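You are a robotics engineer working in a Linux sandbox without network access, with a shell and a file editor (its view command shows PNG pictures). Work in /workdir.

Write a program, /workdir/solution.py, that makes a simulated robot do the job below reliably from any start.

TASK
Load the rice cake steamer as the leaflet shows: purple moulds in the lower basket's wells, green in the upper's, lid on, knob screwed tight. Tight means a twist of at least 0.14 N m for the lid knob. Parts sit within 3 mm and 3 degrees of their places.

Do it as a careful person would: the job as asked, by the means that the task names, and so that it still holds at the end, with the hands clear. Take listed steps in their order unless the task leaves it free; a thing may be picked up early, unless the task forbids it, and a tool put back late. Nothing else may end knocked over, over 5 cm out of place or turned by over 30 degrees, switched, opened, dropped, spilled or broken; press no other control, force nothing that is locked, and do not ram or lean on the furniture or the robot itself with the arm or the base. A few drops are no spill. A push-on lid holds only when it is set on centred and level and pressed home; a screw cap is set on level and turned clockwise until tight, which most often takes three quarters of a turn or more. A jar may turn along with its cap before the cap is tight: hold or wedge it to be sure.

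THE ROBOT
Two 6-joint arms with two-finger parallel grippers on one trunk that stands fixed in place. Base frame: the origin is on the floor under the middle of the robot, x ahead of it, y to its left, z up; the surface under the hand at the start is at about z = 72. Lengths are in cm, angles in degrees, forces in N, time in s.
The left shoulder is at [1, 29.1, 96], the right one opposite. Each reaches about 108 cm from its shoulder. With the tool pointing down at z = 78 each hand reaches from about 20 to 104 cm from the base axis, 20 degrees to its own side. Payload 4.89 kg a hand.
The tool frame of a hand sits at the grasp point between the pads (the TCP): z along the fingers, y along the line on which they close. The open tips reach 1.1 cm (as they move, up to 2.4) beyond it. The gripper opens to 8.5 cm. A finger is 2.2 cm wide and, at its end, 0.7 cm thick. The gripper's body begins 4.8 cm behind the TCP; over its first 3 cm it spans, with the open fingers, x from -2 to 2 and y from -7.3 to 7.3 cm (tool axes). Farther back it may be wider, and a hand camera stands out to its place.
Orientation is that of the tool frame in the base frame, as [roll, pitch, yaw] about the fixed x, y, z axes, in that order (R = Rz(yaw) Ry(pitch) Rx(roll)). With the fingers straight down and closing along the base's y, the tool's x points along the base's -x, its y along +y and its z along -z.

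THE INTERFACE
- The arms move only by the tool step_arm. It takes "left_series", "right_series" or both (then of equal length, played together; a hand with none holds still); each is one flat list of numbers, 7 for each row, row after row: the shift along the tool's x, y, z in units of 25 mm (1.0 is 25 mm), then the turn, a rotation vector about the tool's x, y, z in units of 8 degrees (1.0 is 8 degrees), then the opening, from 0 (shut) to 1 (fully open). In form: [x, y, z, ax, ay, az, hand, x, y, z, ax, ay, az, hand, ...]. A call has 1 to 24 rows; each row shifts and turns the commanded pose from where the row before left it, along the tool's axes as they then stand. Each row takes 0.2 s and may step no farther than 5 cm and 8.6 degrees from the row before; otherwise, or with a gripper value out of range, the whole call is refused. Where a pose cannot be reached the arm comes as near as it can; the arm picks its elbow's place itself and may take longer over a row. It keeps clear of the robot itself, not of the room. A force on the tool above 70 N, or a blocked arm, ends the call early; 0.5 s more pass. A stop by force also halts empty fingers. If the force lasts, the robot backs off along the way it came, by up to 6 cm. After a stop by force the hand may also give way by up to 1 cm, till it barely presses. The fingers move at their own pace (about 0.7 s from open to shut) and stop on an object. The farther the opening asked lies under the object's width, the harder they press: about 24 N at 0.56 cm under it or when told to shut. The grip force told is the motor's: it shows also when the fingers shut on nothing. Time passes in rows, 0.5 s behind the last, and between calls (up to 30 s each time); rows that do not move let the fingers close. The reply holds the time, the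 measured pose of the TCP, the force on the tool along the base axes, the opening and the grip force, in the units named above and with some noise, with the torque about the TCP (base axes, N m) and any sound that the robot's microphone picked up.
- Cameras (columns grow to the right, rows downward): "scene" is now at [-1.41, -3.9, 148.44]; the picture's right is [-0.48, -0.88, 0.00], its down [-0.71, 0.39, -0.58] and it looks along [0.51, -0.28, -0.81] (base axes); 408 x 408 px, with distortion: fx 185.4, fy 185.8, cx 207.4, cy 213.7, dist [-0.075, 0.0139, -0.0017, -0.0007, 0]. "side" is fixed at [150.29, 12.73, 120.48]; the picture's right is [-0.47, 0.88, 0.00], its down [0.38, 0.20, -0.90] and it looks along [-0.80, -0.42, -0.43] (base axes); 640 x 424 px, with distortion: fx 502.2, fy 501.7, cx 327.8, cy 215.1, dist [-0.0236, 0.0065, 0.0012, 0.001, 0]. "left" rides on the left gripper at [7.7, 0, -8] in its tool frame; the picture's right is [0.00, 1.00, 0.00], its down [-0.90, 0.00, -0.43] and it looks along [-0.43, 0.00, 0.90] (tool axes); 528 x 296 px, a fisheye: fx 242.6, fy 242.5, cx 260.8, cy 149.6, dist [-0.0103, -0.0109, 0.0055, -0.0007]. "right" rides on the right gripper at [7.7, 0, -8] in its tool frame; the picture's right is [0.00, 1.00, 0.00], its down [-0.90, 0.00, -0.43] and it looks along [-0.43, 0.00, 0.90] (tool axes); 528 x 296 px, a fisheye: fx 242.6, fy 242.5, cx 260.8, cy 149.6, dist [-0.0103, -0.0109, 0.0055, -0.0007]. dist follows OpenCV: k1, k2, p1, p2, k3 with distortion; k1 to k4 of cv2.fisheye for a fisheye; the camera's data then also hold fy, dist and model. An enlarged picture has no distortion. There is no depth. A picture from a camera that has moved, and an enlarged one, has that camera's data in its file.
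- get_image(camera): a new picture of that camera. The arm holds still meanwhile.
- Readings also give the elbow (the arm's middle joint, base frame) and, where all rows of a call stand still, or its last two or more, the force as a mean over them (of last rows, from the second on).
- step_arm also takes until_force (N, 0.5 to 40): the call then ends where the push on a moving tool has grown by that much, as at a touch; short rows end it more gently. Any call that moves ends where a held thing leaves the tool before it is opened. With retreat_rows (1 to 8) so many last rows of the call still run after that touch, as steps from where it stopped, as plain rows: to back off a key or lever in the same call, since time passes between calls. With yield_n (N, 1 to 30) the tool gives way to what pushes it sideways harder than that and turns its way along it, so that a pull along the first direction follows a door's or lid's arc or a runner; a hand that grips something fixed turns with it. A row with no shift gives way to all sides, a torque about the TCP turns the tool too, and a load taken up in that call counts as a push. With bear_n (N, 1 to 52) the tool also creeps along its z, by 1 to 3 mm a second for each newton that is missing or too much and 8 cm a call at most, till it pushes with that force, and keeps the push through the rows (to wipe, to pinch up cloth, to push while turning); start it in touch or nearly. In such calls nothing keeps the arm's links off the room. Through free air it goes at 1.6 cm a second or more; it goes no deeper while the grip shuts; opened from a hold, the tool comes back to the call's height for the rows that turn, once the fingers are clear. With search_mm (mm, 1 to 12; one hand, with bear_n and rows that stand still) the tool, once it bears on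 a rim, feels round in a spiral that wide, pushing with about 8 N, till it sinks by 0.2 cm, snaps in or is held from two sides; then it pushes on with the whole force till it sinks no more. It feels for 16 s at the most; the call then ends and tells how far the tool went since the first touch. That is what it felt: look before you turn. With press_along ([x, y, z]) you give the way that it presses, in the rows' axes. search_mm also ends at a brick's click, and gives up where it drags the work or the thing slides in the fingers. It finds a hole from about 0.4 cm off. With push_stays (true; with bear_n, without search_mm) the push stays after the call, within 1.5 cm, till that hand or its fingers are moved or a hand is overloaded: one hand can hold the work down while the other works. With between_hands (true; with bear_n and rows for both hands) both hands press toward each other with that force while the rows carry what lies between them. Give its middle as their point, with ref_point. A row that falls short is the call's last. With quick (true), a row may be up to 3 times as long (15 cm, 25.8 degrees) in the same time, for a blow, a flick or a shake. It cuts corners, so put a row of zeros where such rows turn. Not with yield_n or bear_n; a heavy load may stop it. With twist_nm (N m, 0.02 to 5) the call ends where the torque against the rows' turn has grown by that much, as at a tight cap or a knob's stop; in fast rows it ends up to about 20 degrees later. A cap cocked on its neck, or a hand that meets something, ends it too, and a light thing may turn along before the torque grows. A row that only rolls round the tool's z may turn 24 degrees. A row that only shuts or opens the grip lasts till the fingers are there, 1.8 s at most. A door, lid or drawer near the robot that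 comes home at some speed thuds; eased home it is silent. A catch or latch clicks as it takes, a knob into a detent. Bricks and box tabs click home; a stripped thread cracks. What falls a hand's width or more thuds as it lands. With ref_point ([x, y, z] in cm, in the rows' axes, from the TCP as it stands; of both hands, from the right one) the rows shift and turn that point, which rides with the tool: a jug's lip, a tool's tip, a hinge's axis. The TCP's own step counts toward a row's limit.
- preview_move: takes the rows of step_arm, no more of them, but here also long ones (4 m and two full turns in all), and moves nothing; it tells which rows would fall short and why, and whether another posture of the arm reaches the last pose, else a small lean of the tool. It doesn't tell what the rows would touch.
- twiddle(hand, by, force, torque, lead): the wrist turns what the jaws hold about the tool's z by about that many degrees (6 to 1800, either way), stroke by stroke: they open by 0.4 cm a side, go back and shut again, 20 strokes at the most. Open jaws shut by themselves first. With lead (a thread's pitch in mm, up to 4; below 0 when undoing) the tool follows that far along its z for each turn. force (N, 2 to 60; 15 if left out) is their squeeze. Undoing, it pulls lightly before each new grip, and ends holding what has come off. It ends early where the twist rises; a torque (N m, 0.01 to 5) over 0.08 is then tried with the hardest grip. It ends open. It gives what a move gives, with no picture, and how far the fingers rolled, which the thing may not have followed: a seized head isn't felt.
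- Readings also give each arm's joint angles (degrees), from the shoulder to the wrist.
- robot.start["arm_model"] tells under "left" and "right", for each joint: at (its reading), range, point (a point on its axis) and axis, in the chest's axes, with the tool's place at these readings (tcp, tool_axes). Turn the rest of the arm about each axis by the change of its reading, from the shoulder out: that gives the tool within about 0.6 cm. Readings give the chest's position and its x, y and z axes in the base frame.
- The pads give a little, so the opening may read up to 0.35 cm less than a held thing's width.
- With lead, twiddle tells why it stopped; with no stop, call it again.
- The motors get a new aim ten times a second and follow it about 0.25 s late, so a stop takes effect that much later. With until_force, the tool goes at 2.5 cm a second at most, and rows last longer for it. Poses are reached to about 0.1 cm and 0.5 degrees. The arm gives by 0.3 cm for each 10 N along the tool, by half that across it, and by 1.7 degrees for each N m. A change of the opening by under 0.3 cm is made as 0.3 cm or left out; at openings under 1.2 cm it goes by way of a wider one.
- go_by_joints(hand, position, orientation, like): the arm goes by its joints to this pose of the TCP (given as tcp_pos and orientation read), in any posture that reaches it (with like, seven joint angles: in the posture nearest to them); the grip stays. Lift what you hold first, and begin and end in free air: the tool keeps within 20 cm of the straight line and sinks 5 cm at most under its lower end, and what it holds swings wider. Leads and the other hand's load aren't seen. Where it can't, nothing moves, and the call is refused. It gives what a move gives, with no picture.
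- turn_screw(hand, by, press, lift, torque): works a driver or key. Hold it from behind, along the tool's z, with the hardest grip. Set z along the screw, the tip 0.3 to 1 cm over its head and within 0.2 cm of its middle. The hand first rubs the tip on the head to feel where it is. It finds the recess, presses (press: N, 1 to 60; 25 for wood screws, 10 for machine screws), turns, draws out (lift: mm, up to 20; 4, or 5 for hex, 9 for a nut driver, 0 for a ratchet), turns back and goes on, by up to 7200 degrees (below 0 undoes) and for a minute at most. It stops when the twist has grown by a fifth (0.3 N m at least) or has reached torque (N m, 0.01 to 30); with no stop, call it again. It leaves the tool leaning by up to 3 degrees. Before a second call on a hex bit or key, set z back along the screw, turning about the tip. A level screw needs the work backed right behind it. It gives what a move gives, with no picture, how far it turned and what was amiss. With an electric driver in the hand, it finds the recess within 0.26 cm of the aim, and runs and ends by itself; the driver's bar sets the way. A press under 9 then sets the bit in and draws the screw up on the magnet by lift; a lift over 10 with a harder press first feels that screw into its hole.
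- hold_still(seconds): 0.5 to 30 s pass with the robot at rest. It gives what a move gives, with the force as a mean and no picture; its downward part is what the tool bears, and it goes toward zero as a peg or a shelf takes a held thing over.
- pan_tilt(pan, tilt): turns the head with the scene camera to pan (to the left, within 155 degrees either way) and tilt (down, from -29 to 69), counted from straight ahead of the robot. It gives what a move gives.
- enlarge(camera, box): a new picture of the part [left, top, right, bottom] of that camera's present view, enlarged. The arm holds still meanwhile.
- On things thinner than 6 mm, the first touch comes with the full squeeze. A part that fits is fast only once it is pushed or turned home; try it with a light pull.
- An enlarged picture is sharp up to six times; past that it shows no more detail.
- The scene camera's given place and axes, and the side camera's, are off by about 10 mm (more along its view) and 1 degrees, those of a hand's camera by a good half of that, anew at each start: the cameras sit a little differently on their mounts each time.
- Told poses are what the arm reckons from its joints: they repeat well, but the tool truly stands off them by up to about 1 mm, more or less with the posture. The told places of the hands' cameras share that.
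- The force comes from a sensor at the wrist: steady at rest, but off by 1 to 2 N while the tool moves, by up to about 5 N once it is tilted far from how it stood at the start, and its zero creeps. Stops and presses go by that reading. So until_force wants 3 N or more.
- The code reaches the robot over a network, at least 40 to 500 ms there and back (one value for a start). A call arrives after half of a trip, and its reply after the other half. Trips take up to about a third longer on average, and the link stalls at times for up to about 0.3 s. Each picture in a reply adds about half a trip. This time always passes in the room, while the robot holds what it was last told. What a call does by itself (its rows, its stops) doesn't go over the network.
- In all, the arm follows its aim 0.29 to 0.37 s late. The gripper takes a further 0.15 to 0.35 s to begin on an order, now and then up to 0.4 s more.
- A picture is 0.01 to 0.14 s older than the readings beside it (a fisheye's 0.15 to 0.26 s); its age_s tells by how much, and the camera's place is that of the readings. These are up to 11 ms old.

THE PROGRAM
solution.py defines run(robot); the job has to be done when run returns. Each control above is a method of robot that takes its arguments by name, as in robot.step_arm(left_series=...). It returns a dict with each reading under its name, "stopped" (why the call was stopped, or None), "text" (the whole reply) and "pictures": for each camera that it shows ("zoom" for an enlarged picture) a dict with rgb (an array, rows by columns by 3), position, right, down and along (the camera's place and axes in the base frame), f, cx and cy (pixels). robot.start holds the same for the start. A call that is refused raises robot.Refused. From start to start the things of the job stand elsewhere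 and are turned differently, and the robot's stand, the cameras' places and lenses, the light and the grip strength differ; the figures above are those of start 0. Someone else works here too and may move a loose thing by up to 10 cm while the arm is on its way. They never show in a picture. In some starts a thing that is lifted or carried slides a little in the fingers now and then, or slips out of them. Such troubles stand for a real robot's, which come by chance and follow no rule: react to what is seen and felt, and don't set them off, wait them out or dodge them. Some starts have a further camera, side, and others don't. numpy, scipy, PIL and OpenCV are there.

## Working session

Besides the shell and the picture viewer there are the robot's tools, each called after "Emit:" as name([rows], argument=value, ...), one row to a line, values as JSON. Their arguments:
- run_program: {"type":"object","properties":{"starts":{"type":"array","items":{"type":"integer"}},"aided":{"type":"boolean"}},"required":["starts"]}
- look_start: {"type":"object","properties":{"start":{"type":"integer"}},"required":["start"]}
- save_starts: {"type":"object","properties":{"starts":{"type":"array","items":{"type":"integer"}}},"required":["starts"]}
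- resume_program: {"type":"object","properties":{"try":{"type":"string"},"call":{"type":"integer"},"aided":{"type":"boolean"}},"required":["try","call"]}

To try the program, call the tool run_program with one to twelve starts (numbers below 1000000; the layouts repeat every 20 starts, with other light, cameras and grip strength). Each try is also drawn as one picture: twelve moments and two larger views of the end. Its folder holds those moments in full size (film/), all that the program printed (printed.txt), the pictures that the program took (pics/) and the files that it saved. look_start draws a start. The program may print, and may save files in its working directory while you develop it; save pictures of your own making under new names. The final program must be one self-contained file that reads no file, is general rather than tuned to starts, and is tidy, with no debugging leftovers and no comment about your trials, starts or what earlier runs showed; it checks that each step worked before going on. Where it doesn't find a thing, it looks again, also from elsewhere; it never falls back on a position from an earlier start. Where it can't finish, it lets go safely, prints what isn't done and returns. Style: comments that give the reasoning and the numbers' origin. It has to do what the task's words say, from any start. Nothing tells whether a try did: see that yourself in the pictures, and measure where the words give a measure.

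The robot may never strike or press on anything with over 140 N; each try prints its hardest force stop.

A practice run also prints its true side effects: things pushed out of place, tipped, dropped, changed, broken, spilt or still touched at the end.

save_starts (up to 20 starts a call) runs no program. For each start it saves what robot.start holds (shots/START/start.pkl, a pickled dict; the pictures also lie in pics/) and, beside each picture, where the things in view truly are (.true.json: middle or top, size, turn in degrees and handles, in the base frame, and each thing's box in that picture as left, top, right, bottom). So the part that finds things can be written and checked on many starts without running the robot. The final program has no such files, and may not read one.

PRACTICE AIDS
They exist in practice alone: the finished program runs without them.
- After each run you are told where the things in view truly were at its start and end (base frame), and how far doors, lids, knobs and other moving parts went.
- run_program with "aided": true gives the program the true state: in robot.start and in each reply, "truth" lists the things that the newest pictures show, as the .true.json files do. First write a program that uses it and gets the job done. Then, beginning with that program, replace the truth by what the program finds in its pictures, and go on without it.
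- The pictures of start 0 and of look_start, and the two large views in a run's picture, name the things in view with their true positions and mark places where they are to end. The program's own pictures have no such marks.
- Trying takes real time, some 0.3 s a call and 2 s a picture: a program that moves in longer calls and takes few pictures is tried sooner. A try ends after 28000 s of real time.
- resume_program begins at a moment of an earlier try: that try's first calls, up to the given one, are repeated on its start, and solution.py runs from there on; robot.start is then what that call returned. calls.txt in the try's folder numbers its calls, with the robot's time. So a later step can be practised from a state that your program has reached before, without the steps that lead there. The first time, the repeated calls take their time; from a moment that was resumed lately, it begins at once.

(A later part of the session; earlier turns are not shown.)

```bash
cd /workdir && cat src/b_vision.py
```

```text
# ---------------------------------------------------------------------------------------------
# Pictures

CAMERA_PLACE = np.array([7.7, 0.0, -8.0])       # in the tool frame, from the robot's description


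def hand_blocks(opening):
    """Hulls round the pads and links of both fingers, in the tool frame, 2 mm too large."""
    y = opening / 2
    tip = 2.55 if opening < 6 else 1.9      # the fingers draw back as they open wide
    knuckle = box_corners((-1.5, 1.5), (y + 0.2, y + 2.0), (tip - 3.7,))
    elbow = box_corners((-2.1, 2.1), (0.6 * y, 0.6 * y + 4.0), (tip - 7.0,))
    blocks = [box_corners((-1.3, 1.3), (y - 0.15, y + 0.95), (tip - 2.2, tip)),
              box_corners((-1.3, 1.3), (y - 0.15, y + 1.6), (tip - 4.1, tip - 1.9)),
              np.vstack([knuckle, elbow]),
              np.vstack([elbow, box_corners((-2.1, 2.1), (0.5, 5.0), (-8.0,))])]
    return blocks + [block * (1, -1, 1) for block in blocks]


class View:
    """An enlarged (pinhole) picture of the hand camera, with the cues that the fits work on."""

    def __init__(self, picture, tool, opening, mount):
        axes = np.column_stack([picture['right'], picture['down'], picture['along']])
        self.told = Pose(picture['position'], Rotation.from_matrix(axes).as_matrix())
        self.tool = tool
        self.focal, self.centre = picture['f'], np.array([picture['cx'], picture['cy']])
        self.remount(mount)
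        # The 6 grey levels added keep the grain of deep shadows out of the ratios.
        r, g, b = cv2.split(cv2.GaussianBlur(picture['rgb'].astype(np.float32), (0, 0), 0.7) + 6)
        red, light = np.log(2 * r / (g + b)), np.log((r + g + b) / 3)
        # Ratios hold in light and shade. The table has red = 0.5; steel, paper and black parts
        # have 0; the colour cast of a camera moves these by up to 0.1.
        purple = (np.log(b / g) > 0.13) & (np.log(r / g) > 0.05) & (b > 0.8 * r)
        green = (np.log(g / b) > 0.2) & (np.log(g / r) > 0.03)
        grey = (red < 0.26) & ~purple & ~green
        self.cues = {'light': light, 'is thing': grey | purple | green, 'is grey': grey,
                     'is purple': purple, 'is green': green, 'black': -red - 0.5 * light}
        # Edges are found on sums of the channels, which blur evenly to both sides. Each colour's
        # batter is paler than its mould, most of all in the channel that the mould swallows.
        edges = {'steel': (g + b) / 2 - 0.55 * r, 'purple': b - g, 'green': g - r,
                 'purple batter': g - 0.6 * b, 'green batter': r - 0.6 * g,
                 'purple wall': b - g - 0.6 * r, 'green wall': g - 1.6 * r}
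        self.cues.update({name: cue / 60 for name, cue in edges.items()})
        self.cues = {name: np.float32(cue) for name, cue in self.cues.items()}
        self.hidden = np.zeros(r.shape, np.uint8)
        for block in hand_blocks(opening):
            self.hide(tool(block))

    def remount(self, mount):
        """Apply the mount's error: a small pose in the tool frame that acts on the camera."""
        self.camera = self.tool * mount * self.tool.inverse() * self.told

    def hide(self, points):
        """Leave out of all fits what lies behind the hull of these points."""
        outline = cv2.convexHull(np.int32(np.clip(self.pixels(points), -1e4, 1e4)))
        cv2.fillConvexPoly(self.hidden, outline, 1)

    def pixels(self, points):
        q = (points - self.camera.p) @ self.camera.R
        return self.focal * q[..., :2] / np.maximum(q[..., 2:], 0.1) + self.centre

    def trace_back(self, pixels, pose, height):
        """Where these pixels' rays meet the plane at a height in a pose's frame, in that frame."""
        eye = pose.inverse() * self.camera
        rays = np.insert((pixels - self.centre) / self.focal, 2, 1.0, axis=-1) @ eye.R.T
        return eye.p + rays * (height - eye.p[2]) / rays[..., 2:]

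    def sample(self, cue, points):
        """A cue at a 2-D array of points; NaN where they are hidden or out of the picture."""
        uv = self.pixels(points).astype(np.float32)
        values = cv2.remap(self.cues[cue], uv, None, cv2.INTER_LINEAR,
                           borderMode=cv2.BORDER_REPLICATE)
        values[cv2.remap(self.hidden, uv, None, cv2.INTER_NEAREST, borderValue=1) > 0] = np.nan
        return values


def square_grid(half, step, height=0.0):
    """Points on a level square about the origin; rows run along y and columns along x."""
    ticks = np.arange(-half, half + step / 2, step)
    x, y = np.meshgrid(ticks, ticks)
    return np.stack([x, y, np.full_like(x, height)], axis=-1)


def mean_under(image, kernel):
    """The mean of an image with NaNs under a kernel at each place, and the share that counted."""
    kernel = np.float32(kernel) / kernel.sum()
    total, share = (cv2.filter2D(np.float32(a), -1, kernel, borderType=cv2.BORDER_CONSTANT)
                    for a in (np.nan_to_num(image), np.isfinite(image)))
    return total / np.maximum(share, 1e-3), share


def peaks(score, least, width):
    """Row and column indices of the local maxima above `least`."""
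    score = np.float32(score)
    return np.nonzero((score > least) & (score == cv2.dilate(score, np.ones((width, width)))))


# The ways in which a fit may move a pose, as rows of (shift, turn) of a size to be expected.
ON_LEVEL = np.diag([5.0, 5.0, 0, 0, 0, 0])[:2]
ANY_HEIGHT = np.diag([5.0, 5.0, 5.0, 0, 0, 0])[:3]
LOOSE = np.diag([5.0, 5.0, 5.0, 20.0, 20.0, 0])[:5]


def adjust(pose, misfit, freedom, noise):
    """The pose near this one at which misfit(pose) is least; outliers count for little."""
    x = least_squares(lambda x: np.r_[misfit(pose.nudged(x @ freedom)) / noise, x],
                      np.zeros(len(freedom)), loss='cauchy', max_nfev=25).x
    return pose.nudged(x @ freedom)


def find_edge(view, edge, pose, reach):
    """Pixels of the sharpest step within `reach` of an edge, and how many places were tried."""
    outward = heading(np.arange(0, 360, 5.0))
    points = edge.radius * outward + edge.height * UP
    sight = pose.inverse()(view.camera.p) - points
    shown = np.ones(len(points), bool)
    for side, circles in ((-1, edge.inside), (1, edge.outside)):
        for radius, height in circles:
            passing = span(points + sight * (height - edge.height) / sight[:, 2:])
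            shown &= side * (passing - radius) > -0.01
    steps = np.linspace(-reach, reach, 41)
    profiles = view.sample(edge.cue, pose(points[:, None] + outward[:, None] * steps[:, None]))
    shown &= np.isfinite(profiles).all(axis=1)
    profiles = edge.sign * profiles[shown]
    slope = gaussian_filter1d(profiles, 2.0, axis=1, order=1, mode='nearest')
    k = slope[:, 1:-1].argmax(axis=1) + 1
    before, at, after = (slope[np.arange(len(k)), k + i] for i in (-1, 0, 1))
    between = np.clip((after - before) / (2 * (2 * at - before - after) + 1e-9), -1, 1)
    found = points[shown] + outward[shown] * (steps[k] + between * reach / 20)[:, None]
    return view.pixels(pose(found[at > 0.005])), shown.sum()


def fit_edges(views, kind, pose, freedom=ON_LEVEL, reach=0.7):
    """Fit a round part's edges in some views. Gives its pose and the share of edge that agrees."""
    pixel = max(np.linalg.norm(view.camera.p - pose.p) / view.focal for view in views)
    # The knob's lobes stand 0.07 cm off its mean circle.
    noise = max(0.5 * pixel, 0.06 if kind == 'knob' else 0.025)
    for window in np.geomspace(reach, max(0.17, 2.5 * pixel), 4):
        found = [(view, edge, *find_edge(view, edge, pose, window))
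                 for view in views for edge in EDGES[kind]]

        def misfit(trial):
            return np.concatenate([span(view.trace_back(pixels, trial, edge.height)) - edge.radius
                                   for view, edge, pixels, _ in found])

        if len(misfit(pose)) < 15:
            return pose, 0.0
        pose = adjust(pose, misfit, freedom, max(noise, window / 6))
    # Less than half of a circle in view counts as disagreeing.
    tried = max(sum(entry[3] for entry in found), 36)
    return pose, np.sum(np.abs(misfit(pose)) < 2 * noise) / tried


def dark_dots(view, pose):
    """Pixels of the round dark dots of a steam hole's size (0.3 cm) about a basket's floor."""
    step = 0.05
    grid = square_grid(10.0, step, FLOOR)
    patch = view.sample('light', pose(grid))
    shown = cv2.erode(np.uint8(np.isfinite(patch)), np.ones((11, 11))) > 0
    patch = np.nan_to_num(patch)
    dots = cv2.GaussianBlur(patch, (0, 0), 0.24 / step) - cv2.GaussianBlur(patch, (0, 0), 0.1 / step)
    at = peaks(dots * shown, 0.02, 9)
    dy, dx = np.gradient(dots)
    dyy, dxy, dxx = np.gradient(dy, axis=0)[at], np.gradient(dy, axis=1)[at], np.gradient(dx, axis=1)[at]
    det = dxx * dyy - dxy ** 2
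    round_ones = det > 0.18 * (dxx + dyy) ** 2      # 0.25 for a circle, 0 along a line
    shift = np.column_stack([dxy * dy[at] - dyy * dx[at], dxy * dx[at] - dxx * dy[at], 0 * det])
    points = grid[at][round_ones] + step * shift[round_ones] / det[round_ones, None]
    return view.pixels(pose(points))


def lock_grid(dots):
    """The yaw, scale and shift that bring most steam holes onto these dots of the floor's plane.

    The dots' Fourier peaks give the scale, and the yaw up to the grid's 60 degrees. The five
    gaps at the wells break that symmetry, so a vote among the six yaws settles it.
    """
    yaws, scales = np.arange(0, 60, 1.0), np.arange(0.92, 1.08, 0.01)
    phases = heading(yaws[:, None] + (30, 90, 150)) @ dots.T * 2 * np.pi / ROW_PITCH
    strength = np.array([np.abs(np.exp(1j * phases / s).sum(axis=-1)).sum(axis=-1) for s in scales])
    i, j = np.unravel_index(strength.argmax(), strength.shape)
    choices = []
    for yaw in yaws[j] + 60 * np.arange(6):
        shifts = (dots[:, None] - scales[i] * HOLES @ turn(yaw * UP).T).reshape(-1, 3)[:, :2]
        shifts = shifts[span(shifts) < 3.0]
        if len(shifts):
            votes = cKDTree(shifts).query_ball_point(shifts, 0.2, return_length=True)
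            choices.append((votes.max(), yaw, shifts[votes.argmax()]))
    _, yaw, shift = max(choices, key=lambda choice: choice[0], default=(0, 0.0, np.zeros(2)))
    return yaw, scales[i], np.r_[shift, 0]


def fit_holes(view, pose, freedom=ON_LEVEL):
    """Fit a basket by its steam holes, from a pose within 3 cm and of any yaw.

    Gives the pose, the holes that were found (basket frame) and their pixels. Chance alone
    matches some 10 of them; a plain view shows over 100.
    """
    freedom = np.vstack([freedom, np.r_[0, 0, 0, 20 * UP]])
    tree = cKDTree(HOLES)
    for _ in range(2):      # again, since the vote is surer once height and tilt are right
        pixels = dark_dots(view, pose)
        if len(pixels) < 20:
            return pose, HOLES[:0], pixels[:0]
        yaw, scale, shift = lock_grid(view.trace_back(pixels, pose, FLOOR))
        pose = pose * upright(shift, yaw)
        if freedom[:, 2].any():      # a grid that looks too large is nearer than was thought
            pose.p += (view.camera.p - pose(FLOOR * UP)) * (1 - 1 / scale)
        for gate in (0.3, 0.2, 0.1):
            gap, index = tree.query(view.trace_back(pixels, pose, FLOOR))
            holes, seen = HOLES[index[gap < gate]], pixels[gap < gate]
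            if len(holes) < 10:
                return pose, holes, seen
            pose = adjust(pose, lambda trial: (view.trace_back(seen, trial, FLOOR) - holes).ravel(),
                          freedom, gate / 3)
    return pose, holes, seen


def fit_mount(sightings, basket):
    """Find the camera mount's error from one basket's holes, seen with the hand turned many ways.

    sightings holds (view, holes, pixels). Gives the mount, the basket's pose and the misfit of
    the worst view (cm).
    """
    # The mount is off by about 0.6 cm and 0.6 degrees; the table's height is known to 0.5 cm.
    spread = np.array([0.6, 0.6, 0.6, 0.6, 0.6, 0.6, 5.0, 5.0, 0.5, 10.0])
    camera = Pose(CAMERA_PLACE)

    def unpack(x):
        x = x * spread
        mount = camera * Pose().nudged(x[:6]) * camera.inverse()
        return mount, upright(np.r_[basket.p[:2], TABLE_GUESS] + x[6:9], basket.yaw + x[9])

    def misfits(x):
        mount, pose = unpack(x)
        for view, _, _ in sightings:
            view.remount(mount)
        return [view.trace_back(pixels, pose, FLOOR) - holes for view, holes, pixels in sightings]

    # The holes of one view share the arm's own error (0.05 cm), so they count as about ten.
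    x = least_squares(lambda x: np.concatenate([m.ravel() / 0.05 * (10 / len(m)) ** 0.5
                                                for m in misfits(x)] + [x]), np.zeros(10)).x
    return *unpack(x), max(np.median(span(m)) for m in misfits(x))


def handle_yaw(views, pot):
    """The yaw of the line through a pot's handles (within 180 degrees), or None.

    A point belongs to a handle if no view shows the table behind it, at the height of the
    handle's top or of its underside. That carves out the handle's true width from any side.
    """
    angles = np.arange(0, 360, 0.25)
    top = HEIGHT['pot'] - HANDLE_DROP
    rings = np.array([[pot.p + radius * heading(angles) + height * UP for radius in (9.7, 9.85, 10.0)]
                      for height in (top - 0.1, top - HANDLE_THICKNESS + 0.1)])
    grey = np.array([view.sample('is grey', ring).mean(axis=0) for view in views for ring in rings])
    solid = np.fmin.reduce(grey, axis=0)
    half = np.degrees(np.arcsin(HANDLE_WIDTH / 2 / 9.85))
    off = np.abs(wrap(2 * (angles[:720, None] - angles))) / 2
    pattern = np.where(off < half, 1.0, np.where(off < 2 * half, -1.0, 0.0))
    score = pattern @ np.nan_to_num(solid - 0.5) / np.abs(pattern).sum(axis=1) * 2
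    best = angles[score.argmax()]
    if score.max() < 0.6:
        return None
    near = score > score.max() - 0.03       # the middle of the peak, which is flat on top
    return best + np.mean(wrap(2 * (angles[:720][near] - best))) / 2


def ground_grid(view, height, step):
    """A level grid at a height, over what a view shows well: out to 50 degrees from plumb."""
    drop = view.camera.p[2] - height
    return square_grid(round(1.2 * drop), step) + np.r_[view.camera.p[:2], height]


def round_spots(view, cue, height, radius, moat, step, least):
    """Middles of the discs of a cue at a height, around which the cue is absent over `moat`."""
    grid = ground_grid(view, height, step)
    image = view.sample(cue, grid)
    distance = span(square_grid(np.ceil(moat[1] / step) * step, step))
    inner, inner_shown = mean_under(image, (distance < radius) & (distance > 0.6 * radius - 1))
    outer, outer_shown = mean_under(image, (distance > moat[0]) & (distance < moat[1]))
    score = (inner - outer) * (inner_shown > 0.7) * (outer_shown > 0.6) * (inner > 0.8)
    spots = []
    at = peaks(cv2.GaussianBlur(score, (0, 0), 1.5), least, 5)
    for spot in grid[at][np.argsort(-score[at])]:
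        if all(span(spot - other) > 1.5 * radius for other in spots):
            spots.append(spot)
    return spots


def find_discs(view, rim_height):
    """Middles of the rims of pans or lids at about this height, each with its edge's support."""
    found = []
    rim = EDGES['pot'][0].height * UP
    for spot in round_spots(view, 'is thing', rim_height, 8.3, (8.8, 9.6), 0.3, 0.4):
        pose, support = fit_edges([view], 'pot', Pose(spot - rim), ANY_HEIGHT, 1.2)
        if support > 0.6 and abs(pose(rim)[2] - rim_height) < 2.0:
            found.append((pose(rim), support))
    return found


def detect(view, table):
    """All the upright parts that a view shows on the table. Plumb sightings weigh most."""
    found = []

    def keep(kind, place, support, yaw=0.0):
        slant = span(place - view.camera.p) / (view.camera.p[2] - table)
        found.append(Part(kind, upright(np.r_[place[:2], table], yaw), support / (1 + slant ** 2)))

    # How near its rim looks tells the flat lid from a pan; steam holes tell a basket from the pot.
    for place, support in find_discs(view, table + EDGES['lid'][0].height):
        keep('lid', place, support)
    for place, support in find_discs(view, table + 5.0):
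        basket, holes, _ = fit_holes(view, Pose(place - EDGES['basket'][0].height * UP), ANY_HEIGHT)
        if len(holes) >= 30:
            keep('basket', basket.p, support + len(holes) / 100, basket.yaw)
        else:
            keep('pot', place, support)
    # A mould or the knob is a spot of its colour and size with none of that colour around it.
    for kind, cue in (('purple', 'is purple'), ('green', 'is green'), ('knob', 'is grey')):
        radius, height = RADIUS[kind], HEIGHT[kind] - 0.4
        moat = (radius + 0.5, radius + 1.2)
        for spot in round_spots(view, cue, table + height, radius - 0.3, moat, 0.2, 0.7):
            pose, support = fit_edges([view], kind, Pose(spot - height * UP))
            if support > (0.6 if kind == 'knob' else 0.3):
                keep(kind, pose.p, support)
    return found


def find_leaflet(views, pot):
    """The middle of the leaflet's foot edge, with x along it and y toward the pot; or None.

    On the table's plane, that edge is where the table gives way to paper in every view, over
    just the leaflet's width. It faces the pot.
    """
    step = 0.4
    along, across = np.moveaxis(square_grid(24.0, step)[..., :2], -1, 0)
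    front = (np.abs(along) < LEAFLET_WIDTH / 2) & (across > 0.3) & (across < 2.0)
    sheet = (np.abs(along) < LEAFLET_WIDTH / 2) & (across < -0.3) & (across > -3.0)
    ends = (np.abs(along) > LEAFLET_WIDTH / 2 + 0.5) & (np.abs(across + 0.7) < 1.0)
    grid = square_grid(56.0, step)
    paper = np.fmin.reduce([view.sample('is grey', grid + pot.p) for view in views], axis=0)
    paper[span(grid) < PAN_RADIUS + 1] = np.nan
    middle = (len(grid) - 1) / 2
    best, best_score = None, 0.6
    for yaw in np.arange(0, 360, 2.0):
        spin = cv2.getRotationMatrix2D((middle, middle), yaw, 1.0)
        image = cv2.warpAffine(paper, spin, paper.shape, flags=cv2.INTER_NEAREST, borderValue=np.nan)
        (inner, shown), (before, _), (beside, _) = (mean_under(image, k) for k in (sheet, front, ends))
        score = (inner * shown - before - 0.3 * beside) * (grid[..., 1] < 0) * (span(grid) < 30)
        if score.max() > best_score:
            best_score = score.max()
            best = upright(pot.p, yaw) * Pose(grid.reshape(-1, 3)[score.argmax()])
    return best
```

```bash
cd /workdir && cat src/c_arm.py
```

```text
# ---------------------------------------------------------------------------------------------
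# The arm. Its measures come from robot.start["arm_model"].

ARM_BASE = np.array([6.0, -42.0, 96.0])     # on the first axis, at the shoulder's height
UPPER_ARM, FOREARM, SIDE_OFFSET, WRIST, HAND_LENGTH = 42.5, 39.2, 13.4, 10.0, 24.2
FULL_OPENING = 8.5
FINGERTIP = 2.4                             # the nearly shut fingers reach this far past the TCP


def posture(tool):
    """Elbow, first and second wrist centres and the last joint's angle; None if out of reach.

    The arm stays in the posture that it starts in: elbow up, wrist hanging. Three degrees of
    each joint's range are kept in hand, and more where the elbow is nearly straight.
    """
    along = tool.R[:, 2]
    wrist = tool.p - HAND_LENGTH * along
    out = wrist - ARM_BASE
    if span(out) < SIDE_OFFSET + 2:
        return None
    swing = bearing(out) - np.degrees(np.arcsin(SIDE_OFFSET / span(out)))
    ahead, left = heading(swing), heading(swing + 90)
    link = np.cross(along, left)
    link /= np.linalg.norm(link)
    knuckle = wrist - WRIST * link - SIDE_OFFSET * left
    forward, up = (knuckle - ARM_BASE) @ ahead, knuckle[2] - ARM_BASE[2]
    cosine = (forward ** 2 + up ** 2 - UPPER_ARM ** 2 - FOREARM ** 2) / (2 * UPPER_ARM * FOREARM)
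    bend = np.arccos(np.clip(cosine, -1, 1))
    roll = np.degrees(np.arctan2(np.cross(-link, tool.R[:, 0]) @ along, -link @ tool.R[:, 0]))
    if not 12 < np.degrees(bend) < 161 or abs(roll) > 171:
        return None
    lift = np.arctan2(forward, up) - np.arctan2(FOREARM * np.sin(bend), UPPER_ARM + FOREARM * cosine)
    elbow = ARM_BASE + UPPER_ARM * (np.sin(lift) * ahead + np.cos(lift) * UP)
    return elbow, knuckle, wrist, left


def balls(points, radius):
    return np.insert(np.reshape(points, (-1, 3)).astype(float), 3, radius, axis=1)


def hand_balls(opening):
    """Balls (x, y, z, radius) that fill the fingers, the gripper and the camera; tool frame."""
    y = opening / 2
    finger = np.vstack([
        balls(box_corners((-0.8, 0, 0.8), (y + 0.35,), (2.05, 1.45, 0.85)), 0.37),
        balls(box_corners((-0.55, 0.55), (y + 0.7,), (0.0, -0.9)), 0.72),
        balls(box_corners((-0.7, 0.7), (y + 1.3,), (-2.3,)), 1.2),
        balls(box_corners((-0.7, 0.7), (0.6 * y + 2.7,), (-4.3, -6.3)), 1.7)])
    body = [(0, 0, -9.0, 4.2), (0, 0, -14.0, 4.8), (0, 0, -19.0, 4.8), (4.5, 0, -11.0, 2.8),
            (*CAMERA_PLACE - UP, 3.0)]
    return np.vstack([finger, finger * (1, -1, 1, 1), body])


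def link_balls(elbow, knuckle, wrist, left):
    """Balls along the forearm and the wrist's housings, 1 cm too large; base frame."""
    return np.vstack([balls(np.linspace(elbow, knuckle, 7), 5.2),
                      balls([knuckle + k * left for k in (-1.0, 4.0, 9.0, SIDE_OFFSET)], 5.2),
                      balls(np.linspace(knuckle + SIDE_OFFSET * left, wrist, 3), 5.2)])


def between(start, goal, step, spin_axis=UP, long_way=False, turn_step=8.0):
    """Poses from start (left out) to goal, at most `step` and `turn_step` apart.

    The turn is split into a spin about an axis of the tool frame and the least swing of that
    axis, so that a held part whose own axis it is stays level.
    """
    before, after = start.R @ spin_axis, goal.R @ spin_axis
    normal = np.cross(before, after)
    sine = np.linalg.norm(normal)
    swing = normal / max(sine, 1e-9) * np.degrees(np.arctan2(sine, before @ after))
    spin = turn_vector(start.R.T @ turn(-swing) @ goal.R) @ spin_axis
    if long_way:
        spin -= np.copysign(360.0, spin)
    count = int(np.ceil(max(np.linalg.norm(goal.p - start.p) / step,
                            np.hypot(spin, np.linalg.norm(swing)) / turn_step, 1)))
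    return [Pose(start.p + t * (goal.p - start.p), turn(t * swing) @ start.R @ turn(t * spin * spin_axis))
            for t in np.arange(1, count + 1) / count]


class Arm:
    """Moves one hand through poses of the base frame."""

    def __init__(self, robot, side):
        self.robot, self.side, self.reading = robot, side, robot.start
        self.aim = self.pose            # rows are relative, so the commanded pose is tracked here
        self.opening = min(self.read('gripper_width'), FULL_OPENING)

    def read(self, name):
        return np.array(self.reading[f'{self.side}_{name}'], float)

    @property
    def pose(self):
        axes = Rotation.from_euler('xyz', self.read('orientation'), degrees=True).as_matrix()
        return Pose(self.read('tcp_pos'), axes)

    def play(self, poses, **options):
        """One row for each pose. Gives the reason if the robot stopped early, else None."""
        for first in range(0, len(poses), 24):
            series = []
            for pose in poses[first:first + 24]:
                row = self.aim.inverse() * pose
                series += [*(row.p / 2.5), *(turn_vector(row.R) / 8), self.opening / FULL_OPENING]
                self.aim = pose
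            self.reading = self.robot.step_arm(**{self.side + '_series': [float(v) for v in series]},
                                               **options)
            if self.reading['stopped']:
                self.aim = self.pose
                return self.reading['stopped']
        return None

    def move(self, poses, **options):
        """Play poses in free air, and come to rest so that a picture will be sharp."""
        stopped = self.play(poses + poses[-1:], **options)
        # The robot reaches its aim to 0.1 cm and 0.5 degrees. Following the readings only in
        # part averages that out of the tracked aim; a larger gap means that it fell short.
        pose = self.pose
        shift, rotation = pose.p - self.aim.p, turn_vector(pose.R @ self.aim.R.T)
        short = np.linalg.norm(shift) > 0.6 or np.linalg.norm(rotation) > 2.5
        self.aim = pose if short else self.aim.nudged(np.r_[0.5 * shift, 0.25 * rotation])
        return stopped or ('it fell short of its aim' if short else None)

    def straight(self, goal, step=2.0, **options):
        return self.move(between(self.aim, goal, step), **options)

    def feel_down(self, goal, step=0.15, force=4.0):
        """Creep to a pose straight below, till a touch. Gives how far above it the touch came."""
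        if not self.play(between(self.aim, goal, step), until_force=force):
            return None
        # The command stays on the rows' line, at the height that the tool got to.
        self.aim = goal.raised(self.pose.p[2] - goal.p[2])
        return self.pose.p[2] - goal.p[2]

    def grip(self, opening):
        """Set the fingers and wait for them. Gives the width that they end at."""
        self.opening = opening
        self.play([self.aim])
        return float(self.read('gripper_width'))


# ---------------------------------------------------------------------------------------------
# What stands where, and the ways between

class Room:
    def __init__(self):
        self.table = TABLE_GUESS
        self.leaflet = None
        self.loose = []         # parts on the table
        self.stack = []         # the pot and what has been built on it, moulds included

    def note(self, part):
        """Enter a sighting. Of two that overlap the better one holds, unless the part has moved."""
        for other in list(self.loose):
            gap = span(other.pose.p - part.pose.p)
            if gap < 0.8 * (RADIUS[other.kind] + RADIUS[part.kind]):
                moved = other.kind == part.kind and gap > 1.5
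                if other.weight >= part.weight and not moved:
                    return
                self.loose.remove(other)
        self.loose.append(part)

    def solids(self, skip=()):
        parts = [part for part in self.loose + self.stack if part not in skip]
        return np.vstack([part.solids() for part in parts] + [np.zeros((0, 6))])

    def clearance(self, shape, solids):
        """The least gap between some balls and the solids, the leaflet and the wall behind it."""
        points, radii = shape[:, :3], shape[:, 3]
        distance = span(points[:, None, :2] - solids[:, :2])
        sideways = np.maximum(solids[:, 2] - distance, distance - solids[:, 3])
        upward = np.maximum(solids[:, 4] - points[:, 2:], points[:, 2:] - solids[:, 5])
        gaps = np.hypot(np.maximum(sideways, 0), np.maximum(upward, 0)).min(axis=1, initial=99.0)
        gaps = np.minimum(gaps, points[:, 2] - self.table + 0.7)
        if self.leaflet is not None:
            x, y, z = self.leaflet.inverse()(points).T
            lean = np.radians(LEAFLET_LEAN)
            # The leaflet is a wedge; its place is known to about 1 cm.
            wedge = np.max([np.abs(x) - LEAFLET_WIDTH / 2, z - LEAFLET_HEIGHT,
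                            y * np.cos(lean) + z * np.sin(lean)], axis=0) - 1.0
            gaps = np.min([gaps, wedge, y + LEAFLET_DEPTH + 2.0], axis=0)
        return (gaps - radii).min()

    def room_for(self, tool, hand, solids):
        """The clearance of the whole arm with a hand of these balls; -1 if it is out of reach."""
        joints = posture(tool)
        if joints is None:
            return -1.0
        shape = np.column_stack([tool(hand[:, :3]), hand[:, 3]])
        return self.clearance(np.vstack([shape, link_balls(*joints)]), solids)

    def route(self, start, goal, hand, spin_axis, step):
        """Poses up, across and down from start to goal, on the lowest way that is free."""
        solids = self.solids()
        # The ends may lie closer to things than the 1.5 cm that are wanted on the way.
        ends = [self.room_for(pose, hand, solids) for pose in (start, goal)]
        wanted = min(1.5, min(ends) - 0.1) if min(ends) > 0.1 else 0.5
        lowest = max(start.p[2], goal.p[2])
        hub = np.r_[(start.p[:2] + goal.p[:2] + 2 * HUB[:2]) / 4, 0]
        for detour, rise, long_way in product((False, True), (0, 2, 4, 7, 10, 14, 19), (False, True)):
            first, last = (pose.raised(lowest + rise - pose.p[2]) for pose in (start, goal))
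            # At full stretch the hand cannot rise on the spot: it then climbs on the way.
            first, last = (next((end.raised(dz) for dz in np.arange(top.p[2] - end.p[2], 0, -1.0)
                                 if posture(end.raised(dz))), end)
                           for end, top in ((start, first), (goal, last)))
            across = between(first, last, step / (1 + detour), spin_axis, long_way)
            if detour:
                t = np.arange(1, len(across) + 1) / len(across)
                bulge = hub + (lowest + rise) * UP - (first.p + last.p) / 2
                across = [Pose(pose.p + np.sin(np.pi * k) * bulge, pose.R) for pose, k in zip(across, t)]
                if np.linalg.norm(np.diff([first.p] + [pose.p for pose in across], axis=0), axis=1).max() > 4.9:
                    continue
            if all(self.room_for(pose, hand, solids) > wanted for pose in across[:-1]):
                up = between(start, first, step) + [first] if first.p[2] > start.p[2] + 0.1 else []
                down = [last] + between(last, goal, step) if last.p[2] > goal.p[2] + 0.1 else []
                return up + across + down
        raise Trouble('no free way for the arm')


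HUB = ARM_BASE + (55.0, 22.0, 0.0)      # detours bend toward the middle of the arm's reach
```

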